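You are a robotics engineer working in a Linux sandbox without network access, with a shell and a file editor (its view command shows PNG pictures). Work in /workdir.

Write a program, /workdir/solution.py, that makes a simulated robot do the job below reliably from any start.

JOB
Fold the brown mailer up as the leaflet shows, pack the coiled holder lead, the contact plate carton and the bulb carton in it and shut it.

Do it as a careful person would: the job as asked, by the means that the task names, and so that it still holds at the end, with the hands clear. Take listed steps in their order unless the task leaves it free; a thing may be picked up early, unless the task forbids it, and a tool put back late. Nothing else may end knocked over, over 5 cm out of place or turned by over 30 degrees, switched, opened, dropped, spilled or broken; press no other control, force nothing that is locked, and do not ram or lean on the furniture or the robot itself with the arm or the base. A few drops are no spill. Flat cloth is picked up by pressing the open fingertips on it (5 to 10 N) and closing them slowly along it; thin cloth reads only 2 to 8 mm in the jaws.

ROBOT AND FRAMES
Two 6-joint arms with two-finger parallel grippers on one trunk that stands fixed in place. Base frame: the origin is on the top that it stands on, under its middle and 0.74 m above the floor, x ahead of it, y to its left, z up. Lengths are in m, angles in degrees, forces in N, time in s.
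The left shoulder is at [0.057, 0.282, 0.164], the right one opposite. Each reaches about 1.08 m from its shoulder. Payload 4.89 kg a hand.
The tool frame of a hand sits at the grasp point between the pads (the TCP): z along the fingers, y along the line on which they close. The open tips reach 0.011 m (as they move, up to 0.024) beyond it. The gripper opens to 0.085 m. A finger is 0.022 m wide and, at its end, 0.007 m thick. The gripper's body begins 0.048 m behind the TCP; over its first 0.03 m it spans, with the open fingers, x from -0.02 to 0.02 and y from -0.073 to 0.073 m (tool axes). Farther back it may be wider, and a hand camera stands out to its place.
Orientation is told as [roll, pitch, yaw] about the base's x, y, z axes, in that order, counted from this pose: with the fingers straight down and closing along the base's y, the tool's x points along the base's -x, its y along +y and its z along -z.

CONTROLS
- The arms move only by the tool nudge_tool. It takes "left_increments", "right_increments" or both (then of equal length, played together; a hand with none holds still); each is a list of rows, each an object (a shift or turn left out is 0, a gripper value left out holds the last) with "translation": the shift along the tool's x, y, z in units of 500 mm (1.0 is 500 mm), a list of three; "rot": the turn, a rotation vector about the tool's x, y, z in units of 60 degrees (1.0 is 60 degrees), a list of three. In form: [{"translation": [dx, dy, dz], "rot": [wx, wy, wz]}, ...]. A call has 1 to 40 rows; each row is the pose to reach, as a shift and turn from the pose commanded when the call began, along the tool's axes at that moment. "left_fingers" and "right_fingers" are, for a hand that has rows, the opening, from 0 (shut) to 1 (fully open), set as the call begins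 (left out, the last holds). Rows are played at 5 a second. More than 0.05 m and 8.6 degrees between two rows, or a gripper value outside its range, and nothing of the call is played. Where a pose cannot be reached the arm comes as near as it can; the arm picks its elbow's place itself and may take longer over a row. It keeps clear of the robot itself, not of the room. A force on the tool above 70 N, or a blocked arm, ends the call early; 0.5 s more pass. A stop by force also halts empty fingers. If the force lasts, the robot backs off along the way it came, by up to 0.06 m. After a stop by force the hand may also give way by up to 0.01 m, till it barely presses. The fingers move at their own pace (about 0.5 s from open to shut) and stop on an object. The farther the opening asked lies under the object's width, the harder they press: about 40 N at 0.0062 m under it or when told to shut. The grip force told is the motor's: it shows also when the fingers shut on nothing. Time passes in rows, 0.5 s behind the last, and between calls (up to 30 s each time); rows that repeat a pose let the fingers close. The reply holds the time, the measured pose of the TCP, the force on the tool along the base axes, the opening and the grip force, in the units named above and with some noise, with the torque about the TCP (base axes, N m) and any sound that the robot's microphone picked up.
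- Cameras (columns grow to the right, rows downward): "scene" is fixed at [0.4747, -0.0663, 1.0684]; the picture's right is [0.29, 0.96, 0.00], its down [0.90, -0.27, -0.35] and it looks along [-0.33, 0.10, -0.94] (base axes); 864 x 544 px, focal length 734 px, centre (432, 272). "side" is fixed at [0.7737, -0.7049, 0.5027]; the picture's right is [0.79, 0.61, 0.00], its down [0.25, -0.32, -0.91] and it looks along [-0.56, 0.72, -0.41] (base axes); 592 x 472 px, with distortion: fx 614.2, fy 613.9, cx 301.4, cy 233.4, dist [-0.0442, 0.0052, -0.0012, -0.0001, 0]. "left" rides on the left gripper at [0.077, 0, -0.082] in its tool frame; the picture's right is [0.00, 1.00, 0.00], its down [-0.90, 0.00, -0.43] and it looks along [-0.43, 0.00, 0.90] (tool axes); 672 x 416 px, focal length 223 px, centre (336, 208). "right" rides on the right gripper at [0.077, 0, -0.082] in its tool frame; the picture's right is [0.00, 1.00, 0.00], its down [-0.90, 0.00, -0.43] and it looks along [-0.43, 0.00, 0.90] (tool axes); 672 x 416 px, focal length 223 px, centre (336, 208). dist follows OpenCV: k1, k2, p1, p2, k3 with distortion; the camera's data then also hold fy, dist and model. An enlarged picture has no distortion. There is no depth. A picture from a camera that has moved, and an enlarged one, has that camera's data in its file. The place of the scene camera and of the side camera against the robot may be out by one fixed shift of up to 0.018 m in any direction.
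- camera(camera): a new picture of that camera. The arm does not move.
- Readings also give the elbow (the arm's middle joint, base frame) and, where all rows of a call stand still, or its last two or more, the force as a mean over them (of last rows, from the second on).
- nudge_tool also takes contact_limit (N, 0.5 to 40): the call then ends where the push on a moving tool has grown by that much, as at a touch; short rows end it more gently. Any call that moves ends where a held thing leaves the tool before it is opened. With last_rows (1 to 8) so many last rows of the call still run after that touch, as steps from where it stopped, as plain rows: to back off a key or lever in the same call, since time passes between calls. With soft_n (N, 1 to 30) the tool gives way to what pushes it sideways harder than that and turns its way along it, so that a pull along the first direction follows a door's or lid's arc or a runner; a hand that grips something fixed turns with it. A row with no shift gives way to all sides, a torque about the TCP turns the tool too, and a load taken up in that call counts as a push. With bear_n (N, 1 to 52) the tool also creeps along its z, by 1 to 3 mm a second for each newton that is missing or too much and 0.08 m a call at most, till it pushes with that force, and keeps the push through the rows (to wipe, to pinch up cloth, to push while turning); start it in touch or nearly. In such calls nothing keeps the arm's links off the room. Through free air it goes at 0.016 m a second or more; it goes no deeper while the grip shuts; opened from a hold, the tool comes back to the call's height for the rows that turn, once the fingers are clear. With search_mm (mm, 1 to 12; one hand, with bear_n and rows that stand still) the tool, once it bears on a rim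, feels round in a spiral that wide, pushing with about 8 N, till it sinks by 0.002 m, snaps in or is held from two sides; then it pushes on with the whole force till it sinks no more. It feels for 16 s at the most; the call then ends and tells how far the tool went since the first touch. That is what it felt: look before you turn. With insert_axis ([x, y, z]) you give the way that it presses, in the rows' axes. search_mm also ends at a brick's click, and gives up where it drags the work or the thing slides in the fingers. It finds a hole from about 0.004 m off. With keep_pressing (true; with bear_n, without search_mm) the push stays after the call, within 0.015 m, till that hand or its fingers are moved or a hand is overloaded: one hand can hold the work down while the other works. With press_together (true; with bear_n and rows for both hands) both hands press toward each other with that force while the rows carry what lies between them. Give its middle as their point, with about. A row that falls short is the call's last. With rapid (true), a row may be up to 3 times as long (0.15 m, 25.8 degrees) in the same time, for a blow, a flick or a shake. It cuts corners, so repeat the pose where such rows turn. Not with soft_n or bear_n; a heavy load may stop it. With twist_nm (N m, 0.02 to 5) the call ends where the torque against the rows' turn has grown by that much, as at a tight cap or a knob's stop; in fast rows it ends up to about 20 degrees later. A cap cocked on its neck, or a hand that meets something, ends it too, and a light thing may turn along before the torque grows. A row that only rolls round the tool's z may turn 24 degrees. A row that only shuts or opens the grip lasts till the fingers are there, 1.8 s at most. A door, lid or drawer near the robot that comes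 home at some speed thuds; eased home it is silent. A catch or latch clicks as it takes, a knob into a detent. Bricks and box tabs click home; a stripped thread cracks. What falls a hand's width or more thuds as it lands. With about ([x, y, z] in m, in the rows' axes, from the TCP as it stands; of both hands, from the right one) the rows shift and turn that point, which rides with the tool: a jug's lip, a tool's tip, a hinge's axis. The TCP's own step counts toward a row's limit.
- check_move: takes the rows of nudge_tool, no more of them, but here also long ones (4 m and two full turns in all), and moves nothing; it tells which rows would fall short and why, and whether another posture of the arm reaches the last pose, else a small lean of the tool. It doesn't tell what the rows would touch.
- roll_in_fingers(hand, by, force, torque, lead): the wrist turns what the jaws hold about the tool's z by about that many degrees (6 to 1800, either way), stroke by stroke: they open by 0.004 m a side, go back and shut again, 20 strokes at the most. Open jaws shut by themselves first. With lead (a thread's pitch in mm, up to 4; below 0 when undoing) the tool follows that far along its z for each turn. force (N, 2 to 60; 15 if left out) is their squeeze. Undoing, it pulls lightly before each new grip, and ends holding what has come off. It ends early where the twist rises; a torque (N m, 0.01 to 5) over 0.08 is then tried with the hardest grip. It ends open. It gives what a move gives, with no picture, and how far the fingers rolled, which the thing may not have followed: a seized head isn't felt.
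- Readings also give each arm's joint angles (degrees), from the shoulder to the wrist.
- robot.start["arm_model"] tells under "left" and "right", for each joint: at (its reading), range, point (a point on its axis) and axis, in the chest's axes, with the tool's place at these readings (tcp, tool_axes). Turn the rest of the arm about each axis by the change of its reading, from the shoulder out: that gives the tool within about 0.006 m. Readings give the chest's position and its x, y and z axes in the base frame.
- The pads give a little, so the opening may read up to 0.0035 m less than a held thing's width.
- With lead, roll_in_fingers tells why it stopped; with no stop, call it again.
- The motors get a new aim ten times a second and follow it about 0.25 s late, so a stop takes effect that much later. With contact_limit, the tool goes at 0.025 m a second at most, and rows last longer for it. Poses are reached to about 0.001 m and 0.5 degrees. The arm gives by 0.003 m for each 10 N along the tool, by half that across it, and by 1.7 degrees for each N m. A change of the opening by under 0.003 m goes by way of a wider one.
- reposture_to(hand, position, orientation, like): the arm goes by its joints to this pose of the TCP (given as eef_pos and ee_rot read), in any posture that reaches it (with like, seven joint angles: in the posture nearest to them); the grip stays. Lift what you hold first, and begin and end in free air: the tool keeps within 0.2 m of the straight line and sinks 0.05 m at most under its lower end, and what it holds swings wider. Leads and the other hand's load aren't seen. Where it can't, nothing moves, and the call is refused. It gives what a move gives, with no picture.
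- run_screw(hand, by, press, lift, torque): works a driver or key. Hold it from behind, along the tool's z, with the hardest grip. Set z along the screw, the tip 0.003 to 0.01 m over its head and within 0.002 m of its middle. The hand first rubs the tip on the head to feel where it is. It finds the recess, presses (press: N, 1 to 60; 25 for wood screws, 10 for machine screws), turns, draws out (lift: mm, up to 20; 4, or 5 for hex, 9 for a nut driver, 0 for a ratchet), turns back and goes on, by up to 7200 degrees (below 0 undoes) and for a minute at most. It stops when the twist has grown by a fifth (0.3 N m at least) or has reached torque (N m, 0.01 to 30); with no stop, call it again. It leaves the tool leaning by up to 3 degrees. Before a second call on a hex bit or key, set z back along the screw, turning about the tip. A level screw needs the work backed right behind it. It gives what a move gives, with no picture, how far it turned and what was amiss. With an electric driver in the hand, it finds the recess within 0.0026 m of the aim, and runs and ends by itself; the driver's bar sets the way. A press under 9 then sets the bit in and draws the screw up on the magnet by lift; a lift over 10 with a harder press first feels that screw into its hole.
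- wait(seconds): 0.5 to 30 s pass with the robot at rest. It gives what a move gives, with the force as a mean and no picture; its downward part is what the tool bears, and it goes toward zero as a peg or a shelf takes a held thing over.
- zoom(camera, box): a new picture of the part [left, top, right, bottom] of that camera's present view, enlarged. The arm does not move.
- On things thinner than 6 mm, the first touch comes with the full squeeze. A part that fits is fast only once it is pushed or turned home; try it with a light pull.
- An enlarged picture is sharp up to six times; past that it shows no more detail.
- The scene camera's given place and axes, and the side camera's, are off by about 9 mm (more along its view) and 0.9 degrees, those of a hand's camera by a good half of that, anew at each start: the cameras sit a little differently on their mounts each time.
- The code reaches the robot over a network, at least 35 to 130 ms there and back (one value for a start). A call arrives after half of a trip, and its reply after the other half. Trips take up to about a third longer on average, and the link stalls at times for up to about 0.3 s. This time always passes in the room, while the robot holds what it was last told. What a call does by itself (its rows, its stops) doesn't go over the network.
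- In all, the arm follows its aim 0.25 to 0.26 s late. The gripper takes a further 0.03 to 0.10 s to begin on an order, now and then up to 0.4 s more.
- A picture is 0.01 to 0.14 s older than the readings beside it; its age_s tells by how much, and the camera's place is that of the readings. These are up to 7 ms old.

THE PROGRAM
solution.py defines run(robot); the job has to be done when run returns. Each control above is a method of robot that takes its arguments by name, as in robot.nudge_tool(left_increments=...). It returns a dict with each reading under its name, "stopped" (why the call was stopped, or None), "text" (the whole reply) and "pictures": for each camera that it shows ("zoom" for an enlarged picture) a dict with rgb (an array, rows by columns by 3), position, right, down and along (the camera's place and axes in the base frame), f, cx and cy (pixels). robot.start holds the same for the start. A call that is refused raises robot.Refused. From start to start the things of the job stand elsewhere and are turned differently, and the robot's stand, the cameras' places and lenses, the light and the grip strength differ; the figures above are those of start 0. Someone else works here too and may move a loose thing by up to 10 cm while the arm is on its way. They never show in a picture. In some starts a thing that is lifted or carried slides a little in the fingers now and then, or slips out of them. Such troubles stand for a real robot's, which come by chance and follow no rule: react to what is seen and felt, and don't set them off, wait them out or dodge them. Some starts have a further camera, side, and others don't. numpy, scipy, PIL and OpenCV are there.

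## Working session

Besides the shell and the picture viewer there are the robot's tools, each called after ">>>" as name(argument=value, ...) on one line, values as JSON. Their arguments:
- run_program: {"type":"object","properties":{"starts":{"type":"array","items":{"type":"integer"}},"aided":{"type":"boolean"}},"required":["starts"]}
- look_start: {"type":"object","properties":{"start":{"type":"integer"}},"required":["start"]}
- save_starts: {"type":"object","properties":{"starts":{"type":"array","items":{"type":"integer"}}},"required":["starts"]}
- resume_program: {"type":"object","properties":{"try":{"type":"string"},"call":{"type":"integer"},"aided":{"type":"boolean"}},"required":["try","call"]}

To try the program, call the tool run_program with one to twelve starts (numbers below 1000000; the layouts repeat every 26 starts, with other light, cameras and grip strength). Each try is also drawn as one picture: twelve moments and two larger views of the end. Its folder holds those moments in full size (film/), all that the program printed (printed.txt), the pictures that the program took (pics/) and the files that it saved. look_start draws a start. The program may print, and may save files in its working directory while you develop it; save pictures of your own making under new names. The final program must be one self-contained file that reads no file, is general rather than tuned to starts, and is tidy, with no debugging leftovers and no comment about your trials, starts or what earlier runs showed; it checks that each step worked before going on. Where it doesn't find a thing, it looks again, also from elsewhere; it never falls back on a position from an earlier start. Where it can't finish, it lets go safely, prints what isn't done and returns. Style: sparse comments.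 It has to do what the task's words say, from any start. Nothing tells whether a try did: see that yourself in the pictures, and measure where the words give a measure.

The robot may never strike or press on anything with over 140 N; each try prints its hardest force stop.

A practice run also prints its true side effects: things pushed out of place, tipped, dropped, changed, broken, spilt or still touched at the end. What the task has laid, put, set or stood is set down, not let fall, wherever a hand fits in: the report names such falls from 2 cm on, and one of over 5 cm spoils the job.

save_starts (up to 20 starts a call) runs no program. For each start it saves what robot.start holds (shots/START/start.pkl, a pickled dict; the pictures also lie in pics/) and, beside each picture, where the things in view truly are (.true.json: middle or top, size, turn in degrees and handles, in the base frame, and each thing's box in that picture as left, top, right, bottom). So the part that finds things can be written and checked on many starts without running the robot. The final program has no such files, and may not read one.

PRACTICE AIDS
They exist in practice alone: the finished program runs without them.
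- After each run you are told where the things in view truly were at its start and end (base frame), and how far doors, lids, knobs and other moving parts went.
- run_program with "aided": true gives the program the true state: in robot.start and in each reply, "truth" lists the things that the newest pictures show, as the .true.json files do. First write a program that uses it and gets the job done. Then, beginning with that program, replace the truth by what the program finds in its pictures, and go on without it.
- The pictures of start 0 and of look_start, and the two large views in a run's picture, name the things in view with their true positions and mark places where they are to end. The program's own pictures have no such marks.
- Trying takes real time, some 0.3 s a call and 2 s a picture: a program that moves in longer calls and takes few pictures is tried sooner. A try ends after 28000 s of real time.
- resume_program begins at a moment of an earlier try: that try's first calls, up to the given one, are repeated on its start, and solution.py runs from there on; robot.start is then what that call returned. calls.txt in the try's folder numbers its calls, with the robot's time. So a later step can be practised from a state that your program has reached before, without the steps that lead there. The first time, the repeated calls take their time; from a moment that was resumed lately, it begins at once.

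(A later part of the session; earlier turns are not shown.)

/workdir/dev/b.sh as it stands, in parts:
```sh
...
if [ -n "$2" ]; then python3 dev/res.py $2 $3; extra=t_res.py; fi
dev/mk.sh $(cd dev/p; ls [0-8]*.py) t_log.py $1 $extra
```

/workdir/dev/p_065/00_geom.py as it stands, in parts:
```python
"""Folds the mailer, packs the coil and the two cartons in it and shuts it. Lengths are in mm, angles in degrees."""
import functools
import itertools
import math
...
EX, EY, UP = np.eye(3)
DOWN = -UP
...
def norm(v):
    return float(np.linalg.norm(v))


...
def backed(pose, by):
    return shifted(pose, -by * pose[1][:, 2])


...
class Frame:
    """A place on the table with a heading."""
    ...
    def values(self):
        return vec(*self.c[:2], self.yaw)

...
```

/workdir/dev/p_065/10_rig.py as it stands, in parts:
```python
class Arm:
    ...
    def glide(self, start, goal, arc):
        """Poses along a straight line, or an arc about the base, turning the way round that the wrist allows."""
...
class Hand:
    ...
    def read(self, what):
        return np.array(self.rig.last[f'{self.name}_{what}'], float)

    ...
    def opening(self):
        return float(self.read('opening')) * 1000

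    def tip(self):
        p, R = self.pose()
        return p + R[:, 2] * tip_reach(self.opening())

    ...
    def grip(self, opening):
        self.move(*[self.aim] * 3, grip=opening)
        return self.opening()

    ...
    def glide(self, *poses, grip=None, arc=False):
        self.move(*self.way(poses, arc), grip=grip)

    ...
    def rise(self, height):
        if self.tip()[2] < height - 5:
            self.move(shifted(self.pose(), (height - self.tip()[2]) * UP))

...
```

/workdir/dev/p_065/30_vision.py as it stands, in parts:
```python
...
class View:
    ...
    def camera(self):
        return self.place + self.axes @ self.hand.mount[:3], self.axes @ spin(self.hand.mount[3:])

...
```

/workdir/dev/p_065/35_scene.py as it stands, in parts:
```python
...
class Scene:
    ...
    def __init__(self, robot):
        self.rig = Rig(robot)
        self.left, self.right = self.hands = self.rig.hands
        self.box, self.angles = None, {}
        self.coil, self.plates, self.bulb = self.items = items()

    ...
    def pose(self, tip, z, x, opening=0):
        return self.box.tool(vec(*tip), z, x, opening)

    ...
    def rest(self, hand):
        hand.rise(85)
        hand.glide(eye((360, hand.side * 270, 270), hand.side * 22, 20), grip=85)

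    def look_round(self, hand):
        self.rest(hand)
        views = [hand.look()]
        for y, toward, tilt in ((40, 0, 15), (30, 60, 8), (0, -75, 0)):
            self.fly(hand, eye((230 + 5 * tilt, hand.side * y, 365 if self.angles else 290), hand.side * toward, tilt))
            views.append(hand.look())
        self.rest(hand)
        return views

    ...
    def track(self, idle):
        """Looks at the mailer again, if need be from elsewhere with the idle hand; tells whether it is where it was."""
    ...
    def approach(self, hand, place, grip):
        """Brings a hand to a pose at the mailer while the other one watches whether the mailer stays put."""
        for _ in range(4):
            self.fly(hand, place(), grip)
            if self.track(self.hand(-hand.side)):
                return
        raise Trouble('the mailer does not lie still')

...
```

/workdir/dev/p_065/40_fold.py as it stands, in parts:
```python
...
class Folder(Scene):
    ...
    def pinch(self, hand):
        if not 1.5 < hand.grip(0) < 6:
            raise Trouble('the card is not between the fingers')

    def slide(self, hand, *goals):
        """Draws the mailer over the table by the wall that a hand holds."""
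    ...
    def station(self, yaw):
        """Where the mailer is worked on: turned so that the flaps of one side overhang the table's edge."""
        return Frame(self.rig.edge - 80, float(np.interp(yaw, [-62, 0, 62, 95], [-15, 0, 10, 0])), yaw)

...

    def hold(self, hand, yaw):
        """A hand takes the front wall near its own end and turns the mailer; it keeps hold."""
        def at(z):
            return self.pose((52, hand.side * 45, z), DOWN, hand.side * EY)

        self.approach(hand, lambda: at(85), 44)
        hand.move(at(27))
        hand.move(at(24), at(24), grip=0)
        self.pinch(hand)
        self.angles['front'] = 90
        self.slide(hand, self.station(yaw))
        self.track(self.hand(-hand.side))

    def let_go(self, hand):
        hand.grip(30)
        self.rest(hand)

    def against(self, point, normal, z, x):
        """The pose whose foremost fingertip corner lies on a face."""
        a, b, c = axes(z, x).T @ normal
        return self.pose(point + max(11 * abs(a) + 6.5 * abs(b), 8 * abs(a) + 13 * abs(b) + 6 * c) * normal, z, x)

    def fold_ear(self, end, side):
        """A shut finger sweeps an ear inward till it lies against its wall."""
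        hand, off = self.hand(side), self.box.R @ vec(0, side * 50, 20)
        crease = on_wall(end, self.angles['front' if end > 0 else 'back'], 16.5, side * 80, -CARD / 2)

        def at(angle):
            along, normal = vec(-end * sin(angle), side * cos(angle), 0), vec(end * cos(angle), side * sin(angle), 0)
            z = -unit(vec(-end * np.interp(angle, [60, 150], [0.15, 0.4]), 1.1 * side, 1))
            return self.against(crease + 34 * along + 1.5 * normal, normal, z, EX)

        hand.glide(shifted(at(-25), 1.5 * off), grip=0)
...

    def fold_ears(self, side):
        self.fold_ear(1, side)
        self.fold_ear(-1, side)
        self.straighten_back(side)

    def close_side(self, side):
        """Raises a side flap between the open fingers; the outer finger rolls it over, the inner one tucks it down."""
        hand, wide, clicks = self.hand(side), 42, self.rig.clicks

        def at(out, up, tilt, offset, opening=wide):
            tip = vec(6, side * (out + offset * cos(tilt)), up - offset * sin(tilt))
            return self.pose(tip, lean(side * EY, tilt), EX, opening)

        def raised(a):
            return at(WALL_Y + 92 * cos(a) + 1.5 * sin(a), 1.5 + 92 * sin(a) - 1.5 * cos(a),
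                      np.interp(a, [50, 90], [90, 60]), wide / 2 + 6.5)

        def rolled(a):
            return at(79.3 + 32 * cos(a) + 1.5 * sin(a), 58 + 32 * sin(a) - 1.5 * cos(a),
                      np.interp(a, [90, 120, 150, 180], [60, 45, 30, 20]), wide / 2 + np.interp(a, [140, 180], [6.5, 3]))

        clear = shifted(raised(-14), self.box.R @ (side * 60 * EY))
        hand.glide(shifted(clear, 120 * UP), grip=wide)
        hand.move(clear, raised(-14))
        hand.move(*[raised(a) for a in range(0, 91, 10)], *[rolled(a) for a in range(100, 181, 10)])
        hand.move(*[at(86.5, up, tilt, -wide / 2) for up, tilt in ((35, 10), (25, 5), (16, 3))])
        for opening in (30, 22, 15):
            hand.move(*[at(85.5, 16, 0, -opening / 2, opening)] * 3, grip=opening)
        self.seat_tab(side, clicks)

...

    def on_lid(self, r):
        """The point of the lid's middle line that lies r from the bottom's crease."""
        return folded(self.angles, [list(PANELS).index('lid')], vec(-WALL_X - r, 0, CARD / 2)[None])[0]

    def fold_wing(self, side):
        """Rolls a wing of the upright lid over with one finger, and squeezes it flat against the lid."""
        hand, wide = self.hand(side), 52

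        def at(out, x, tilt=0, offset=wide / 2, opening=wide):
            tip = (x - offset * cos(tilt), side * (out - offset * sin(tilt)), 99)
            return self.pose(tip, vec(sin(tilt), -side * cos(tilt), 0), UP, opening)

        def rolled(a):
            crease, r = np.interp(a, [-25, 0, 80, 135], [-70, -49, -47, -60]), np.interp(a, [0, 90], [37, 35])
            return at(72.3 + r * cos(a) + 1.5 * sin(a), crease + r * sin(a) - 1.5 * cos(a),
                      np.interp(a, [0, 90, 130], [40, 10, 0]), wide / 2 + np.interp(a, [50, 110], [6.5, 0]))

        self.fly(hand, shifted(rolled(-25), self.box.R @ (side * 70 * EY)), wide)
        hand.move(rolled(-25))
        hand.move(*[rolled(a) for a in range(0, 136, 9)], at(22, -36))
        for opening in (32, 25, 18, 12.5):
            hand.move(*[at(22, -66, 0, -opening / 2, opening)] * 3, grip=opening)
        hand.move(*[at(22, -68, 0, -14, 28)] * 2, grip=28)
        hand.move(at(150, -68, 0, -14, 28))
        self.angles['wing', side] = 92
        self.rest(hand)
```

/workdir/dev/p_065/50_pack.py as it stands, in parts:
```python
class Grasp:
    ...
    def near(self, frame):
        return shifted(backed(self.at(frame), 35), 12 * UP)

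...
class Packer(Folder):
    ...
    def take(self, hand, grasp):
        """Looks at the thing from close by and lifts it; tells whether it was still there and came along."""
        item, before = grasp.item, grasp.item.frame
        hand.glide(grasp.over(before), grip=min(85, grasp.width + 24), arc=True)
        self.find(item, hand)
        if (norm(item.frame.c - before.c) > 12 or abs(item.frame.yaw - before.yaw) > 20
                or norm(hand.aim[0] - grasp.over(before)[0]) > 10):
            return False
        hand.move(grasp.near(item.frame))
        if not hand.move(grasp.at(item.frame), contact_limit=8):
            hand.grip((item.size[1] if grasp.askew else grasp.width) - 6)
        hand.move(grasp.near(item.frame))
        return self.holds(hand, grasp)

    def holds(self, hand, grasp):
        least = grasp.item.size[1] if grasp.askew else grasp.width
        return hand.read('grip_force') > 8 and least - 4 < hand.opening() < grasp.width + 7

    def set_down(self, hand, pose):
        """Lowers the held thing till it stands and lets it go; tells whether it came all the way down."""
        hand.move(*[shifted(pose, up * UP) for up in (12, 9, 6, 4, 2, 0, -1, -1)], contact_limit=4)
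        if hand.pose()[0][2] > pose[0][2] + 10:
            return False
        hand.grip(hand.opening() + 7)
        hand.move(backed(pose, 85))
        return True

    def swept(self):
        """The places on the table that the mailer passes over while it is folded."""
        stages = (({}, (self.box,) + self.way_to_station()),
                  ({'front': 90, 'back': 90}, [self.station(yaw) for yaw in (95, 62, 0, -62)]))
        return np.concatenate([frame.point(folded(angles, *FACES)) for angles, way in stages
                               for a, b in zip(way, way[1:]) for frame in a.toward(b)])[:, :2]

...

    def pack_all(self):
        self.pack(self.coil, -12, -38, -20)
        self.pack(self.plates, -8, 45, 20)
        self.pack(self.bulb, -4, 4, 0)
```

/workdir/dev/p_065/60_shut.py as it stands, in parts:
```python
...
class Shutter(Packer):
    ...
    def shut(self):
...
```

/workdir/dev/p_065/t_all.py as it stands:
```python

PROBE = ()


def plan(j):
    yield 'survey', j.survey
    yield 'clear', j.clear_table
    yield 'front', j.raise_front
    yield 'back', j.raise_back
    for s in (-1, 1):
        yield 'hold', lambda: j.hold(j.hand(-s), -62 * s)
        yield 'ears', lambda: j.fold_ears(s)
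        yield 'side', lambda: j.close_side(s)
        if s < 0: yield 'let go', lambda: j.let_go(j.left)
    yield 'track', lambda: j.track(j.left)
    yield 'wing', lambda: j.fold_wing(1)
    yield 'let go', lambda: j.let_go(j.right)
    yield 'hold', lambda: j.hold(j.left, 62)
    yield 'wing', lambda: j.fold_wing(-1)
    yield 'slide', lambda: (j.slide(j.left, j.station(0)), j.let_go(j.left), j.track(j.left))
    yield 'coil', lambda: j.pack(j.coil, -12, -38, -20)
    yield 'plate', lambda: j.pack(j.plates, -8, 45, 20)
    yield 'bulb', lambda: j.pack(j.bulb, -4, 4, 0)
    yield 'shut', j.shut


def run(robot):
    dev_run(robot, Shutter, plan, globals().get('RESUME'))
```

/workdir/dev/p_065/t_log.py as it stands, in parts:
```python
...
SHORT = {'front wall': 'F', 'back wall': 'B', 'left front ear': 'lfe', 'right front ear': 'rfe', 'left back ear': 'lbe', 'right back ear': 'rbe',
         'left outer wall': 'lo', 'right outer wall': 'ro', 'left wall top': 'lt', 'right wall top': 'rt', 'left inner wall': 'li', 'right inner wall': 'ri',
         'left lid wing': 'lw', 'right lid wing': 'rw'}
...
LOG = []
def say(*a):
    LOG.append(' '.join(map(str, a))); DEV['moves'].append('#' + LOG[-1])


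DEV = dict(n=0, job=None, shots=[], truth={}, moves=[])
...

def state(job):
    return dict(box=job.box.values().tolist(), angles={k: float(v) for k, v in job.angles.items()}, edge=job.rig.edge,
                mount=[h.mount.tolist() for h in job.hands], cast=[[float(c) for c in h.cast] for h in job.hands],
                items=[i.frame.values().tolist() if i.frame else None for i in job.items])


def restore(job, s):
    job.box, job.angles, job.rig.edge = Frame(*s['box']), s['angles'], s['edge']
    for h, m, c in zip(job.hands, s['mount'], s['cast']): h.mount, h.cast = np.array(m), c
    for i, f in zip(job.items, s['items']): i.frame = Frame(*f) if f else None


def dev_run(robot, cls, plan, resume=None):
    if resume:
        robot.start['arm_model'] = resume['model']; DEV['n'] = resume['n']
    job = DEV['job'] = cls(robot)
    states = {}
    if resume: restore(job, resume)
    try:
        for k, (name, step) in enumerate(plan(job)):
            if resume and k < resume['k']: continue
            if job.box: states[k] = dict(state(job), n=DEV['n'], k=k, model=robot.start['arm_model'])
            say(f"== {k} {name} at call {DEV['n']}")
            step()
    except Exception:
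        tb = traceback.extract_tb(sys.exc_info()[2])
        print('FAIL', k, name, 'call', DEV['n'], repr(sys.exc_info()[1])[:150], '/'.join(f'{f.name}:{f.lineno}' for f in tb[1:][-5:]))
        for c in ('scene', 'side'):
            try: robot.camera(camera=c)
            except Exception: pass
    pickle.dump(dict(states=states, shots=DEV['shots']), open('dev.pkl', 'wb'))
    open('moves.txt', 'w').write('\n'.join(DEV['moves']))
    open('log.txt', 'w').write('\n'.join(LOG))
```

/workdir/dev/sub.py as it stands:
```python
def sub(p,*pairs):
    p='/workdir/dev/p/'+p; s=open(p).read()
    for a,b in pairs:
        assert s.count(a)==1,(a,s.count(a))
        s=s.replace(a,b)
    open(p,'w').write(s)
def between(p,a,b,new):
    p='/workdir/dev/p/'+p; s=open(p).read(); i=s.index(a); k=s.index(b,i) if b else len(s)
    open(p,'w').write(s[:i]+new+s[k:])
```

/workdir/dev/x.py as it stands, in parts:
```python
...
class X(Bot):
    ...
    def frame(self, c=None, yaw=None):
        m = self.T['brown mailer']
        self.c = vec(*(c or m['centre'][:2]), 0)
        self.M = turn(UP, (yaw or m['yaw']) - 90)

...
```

```bash
cd /workdir && cat > dev/p/90_run.py <<'EOF'


class Job(Shutter):
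    def plan(self):
        step = functools.partial
        return [('find the mailer and the things', self.survey),
                ('make room for the flaps', self.clear_table),
                ('raise the front wall', self.raise_front),
                ('raise the back wall', self.raise_back),
                ('fold the first pair of ears', step(self.fold_ears, -1)),
                ('close the first side wall', step(self.close_side, -1)),
                ('fold the second pair of ears', step(self.fold_ears, 1)),
                ('close the second side wall', step(self.close_side, 1)),
                ('bend the first wing', step(self.fold_wing, 1)),
                ('bend the second wing', step(self.fold_wing, -1)),
                ('turn the mailer for packing', self.turn_for_packing),
                (f'pack the {self.coil.name}', step(self.pack, self.coil, -12, -38, -20)),
                (f'pack the {self.plates.name}', step(self.pack, self.plates, -8, 45, 20)),
                (f'pack the {self.bulb.name}', step(self.pack, self.bulb, -4, 4, 0)),
                ('shut the lid', self.shut)]

    def withdraw(self):
        """Lets go, of a carried thing only once it stands, and takes both hands clear."""
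        self.holder = None
        for hand in sorted(self.hands, key=lambda hand: -hand.tip()[2]):
            for move in (self.put_back, self.back_off, self.rest):
                with contextlib.suppress(Trouble):
                    move(hand)

    def attempt(self, what, step):
        for _ in range(3):
            try:
                step()
                return True
            except Trouble as why:
                print(f'Trying to {what}: {why}.')
                self.withdraw()
        return False


def run(robot):
    job = Job(robot)
    plan = job.plan()
    while plan and job.attempt(*plan[0]):
        plan.pop(0)
    print(f'Not done: {", ".join(what for what, _ in plan)}.' if plan else 'The mailer is folded, packed and shut.')
EOF
cat > /tmp/e.py <<'EOF'
exec(open('/workdir/dev/sub.py').read())
sub('00_geom.py',('import functools\n','import contextlib\nimport functools\n'))
sub('35_scene.py',
("        self.box, self.angles = None, {}\n","        self.box, self.angles, self.holder, self.load = None, {}, None, None\n"),
("    def look_round(self, hand):\n",'''    def back_off(self, hand):
        if hand.tip()[2] < 200:
            hand.grip(min(85, hand.opening() + 14))
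            hand.move(backed(hand.pose(), 60))

    def look_round(self, hand):
'''))
between('40_fold.py','    def hold(self, hand, yaw):','    def against(','''    def hold(self, hand, yaw):
        """A hand takes the front wall near its own end and turns the mailer; it keeps hold."""
        def at(z):
            return self.pose((52, hand.side * 45, z), DOWN, hand.side * EY)

        if self.holder is not hand:
            self.let_go()
            self.approach(hand, lambda: at(85), 44)
            hand.move(at(27))
            hand.move(at(24), at(24), grip=0)
            self.pinch(hand)
            self.holder, self.angles['front'] = hand, 90
        if abs(self.box.yaw - yaw) > 5 or norm(self.box.c - self.station(yaw).c) > 6:
            self.slide(hand, self.station(yaw))
            self.track(self.hand(-hand.side))

    def present(self, side):
        """The far hand turns one side of the mailer to the near hand."""
        self.hold(self.hand(-side), -62 * side)

    def let_go(self):
        hand, self.holder = self.holder, None
        if hand:
            hand.grip(30)
            self.rest(hand)

    def turn_for_packing(self):
        self.hold(self.left, 0)
        self.let_go()
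        self.track(self.left)

''')
sub('40_fold.py',
("    def fold_ears(self, side):\n","    def fold_ears(self, side):\n        self.present(side)\n"),
("        hand, wide, clicks = self.hand(side), 42, self.rig.clicks\n","        self.present(side)\n        hand, wide, clicks = self.hand(side), 42, self.rig.clicks\n"),
("                self.rest(hand)\n                return\n","                self.rest(hand)\n                self.track(hand)\n                return\n"),
("        hand, wide = self.hand(side), 52\n","        self.present(side)\n        hand, wide = self.hand(side), 52\n"),
)
between('40_fold.py','    def on_lid(self, r):','    def fold_wing(','')
sub('50_pack.py',
("        hand.move(grasp.near(item.frame))\n        return self.holds(hand, grasp)\n","        self.load = hand, grasp\n        hand.move(grasp.near(item.frame))\n        return self.holds(hand, grasp)\n"),
("        hand.grip(hand.opening() + 7)\n","        self.load = None\n        hand.grip(hand.opening() + 7)\n"),
("    def swept(self):\n",'''    def put_back(self, hand):
        if self.load and self.load[0] is hand and self.holds(*self.load):
            grasp = self.load[1]
            hand.rise(80)
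            hand.glide(grasp.at(grasp.item.frame, 80), grasp.at(grasp.item.frame, 20), arc=True)
            self.set_down(hand, grasp.at(grasp.item.frame))

    def swept(self):
'''))
between('50_pack.py','\n    def pack_all(self):','','')
s=open('/workdir/dev/p/t_log.py').read()
s=s[:s.index('def state(job):')]+'''def state(job):
    return dict(box=job.box.values().tolist(), angles={k: float(v) for k, v in job.angles.items()}, edge=job.rig.edge,
                mount=[h.mount.tolist() for h in job.hands], cast=[[float(c) for c in h.cast] for h in job.hands],
                items=[i.frame.values().tolist() if i.frame else None for i in job.items], holder=job.holder and job.holder.side)


def restore(job, s):
    job.box, job.angles, job.rig.edge = Frame(*s['box']), s['angles'], s['edge']
    job.holder = job.hand(s['holder']) if s.get('holder') else None
    for h, m, c in zip(job.hands, s['mount'], s['cast']): h.mount, h.cast = np.array(m), c
    for i, f in zip(job.items, s['items']): i.frame = Frame(*f) if f else None


def run(robot):
    resume = globals().get('RESUME')
    if resume:
        robot.start['arm_model'] = resume['model']; DEV['n'] = resume['n']
    job = DEV['job'] = Job(robot)
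    states = {}
    if resume: restore(job, resume)
    plan = globals()['dev_plan'](job) if 'dev_plan' in globals() else job.plan()
    try:
        for k, (name, step) in enumerate(plan):
            if resume and k < resume['k'] and 'dev_plan' not in globals(): continue
            if k > globals().get('LAST', 99): break
            if job.box: states[k] = dict(state(job), n=DEV['n'], k=k, model=robot.start['arm_model'])
            say(f"== {k} {name} at call {DEV['n']}")

            def logged():
                try: step()
                except Trouble as why:
                    tb = traceback.extract_tb(sys.exc_info()[2])
                    line = f"TROUBLE {k} call {DEV['n']} " + '/'.join(f'{f.name}:{f.lineno}' for f in tb[1:][-4:])
                    say(line, why); print(line)
                    if globals().get('HALT'): raise RuntimeError(why)
                    raise
            if not job.attempt(name, logged):
                print('GAVE UP', k); break
        else:
            print('DONE', DEV['n'])
    except Exception:
        tb = traceback.extract_tb(sys.exc_info()[2])
        print('FAIL', k, name, 'call', DEV['n'], repr(sys.exc_info()[1])[:150], '/'.join(f'{f.name}:{f.lineno}' for f in tb[1:][-5:]))
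    T = {}
    for c in ('scene', 'side', 'left', 'right'):
        try: T.update({t['name']: t for t in robot.camera(camera=c).get('truth', [])})
        except Exception: pass
    say('END', *[f"{SHORT.get(k[13:], k[13:])}={t['now']:.0f}" for k, t in sorted(T.items()) if 'now' in t])
    pickle.dump(dict(states=states, shots=DEV['shots']), open('dev.pkl', 'wb'))
    open('moves.txt', 'w').write('\\n'.join(DEV['moves']))
    open('log.txt', 'w').write('\\n'.join(LOG))
'''
open('/workdir/dev/p/t_log.py','w').write(s)
EOF
python3 /tmp/e.py
echo 'PROBE = ()' > dev/p/t_all.py
sed -i 's/\[0-8\]\*.py/[0-9]*.py/' dev/b.sh dev/off.py
cat > dev/final.sh <<'EOF'
#!/bin/bash
cd /workdir; dev/mk.sh $(cd dev/p; ls [0-9]*.py)
EOF
chmod +x dev/final.sh; dev/b.sh t_all.py
```

```text
built
```

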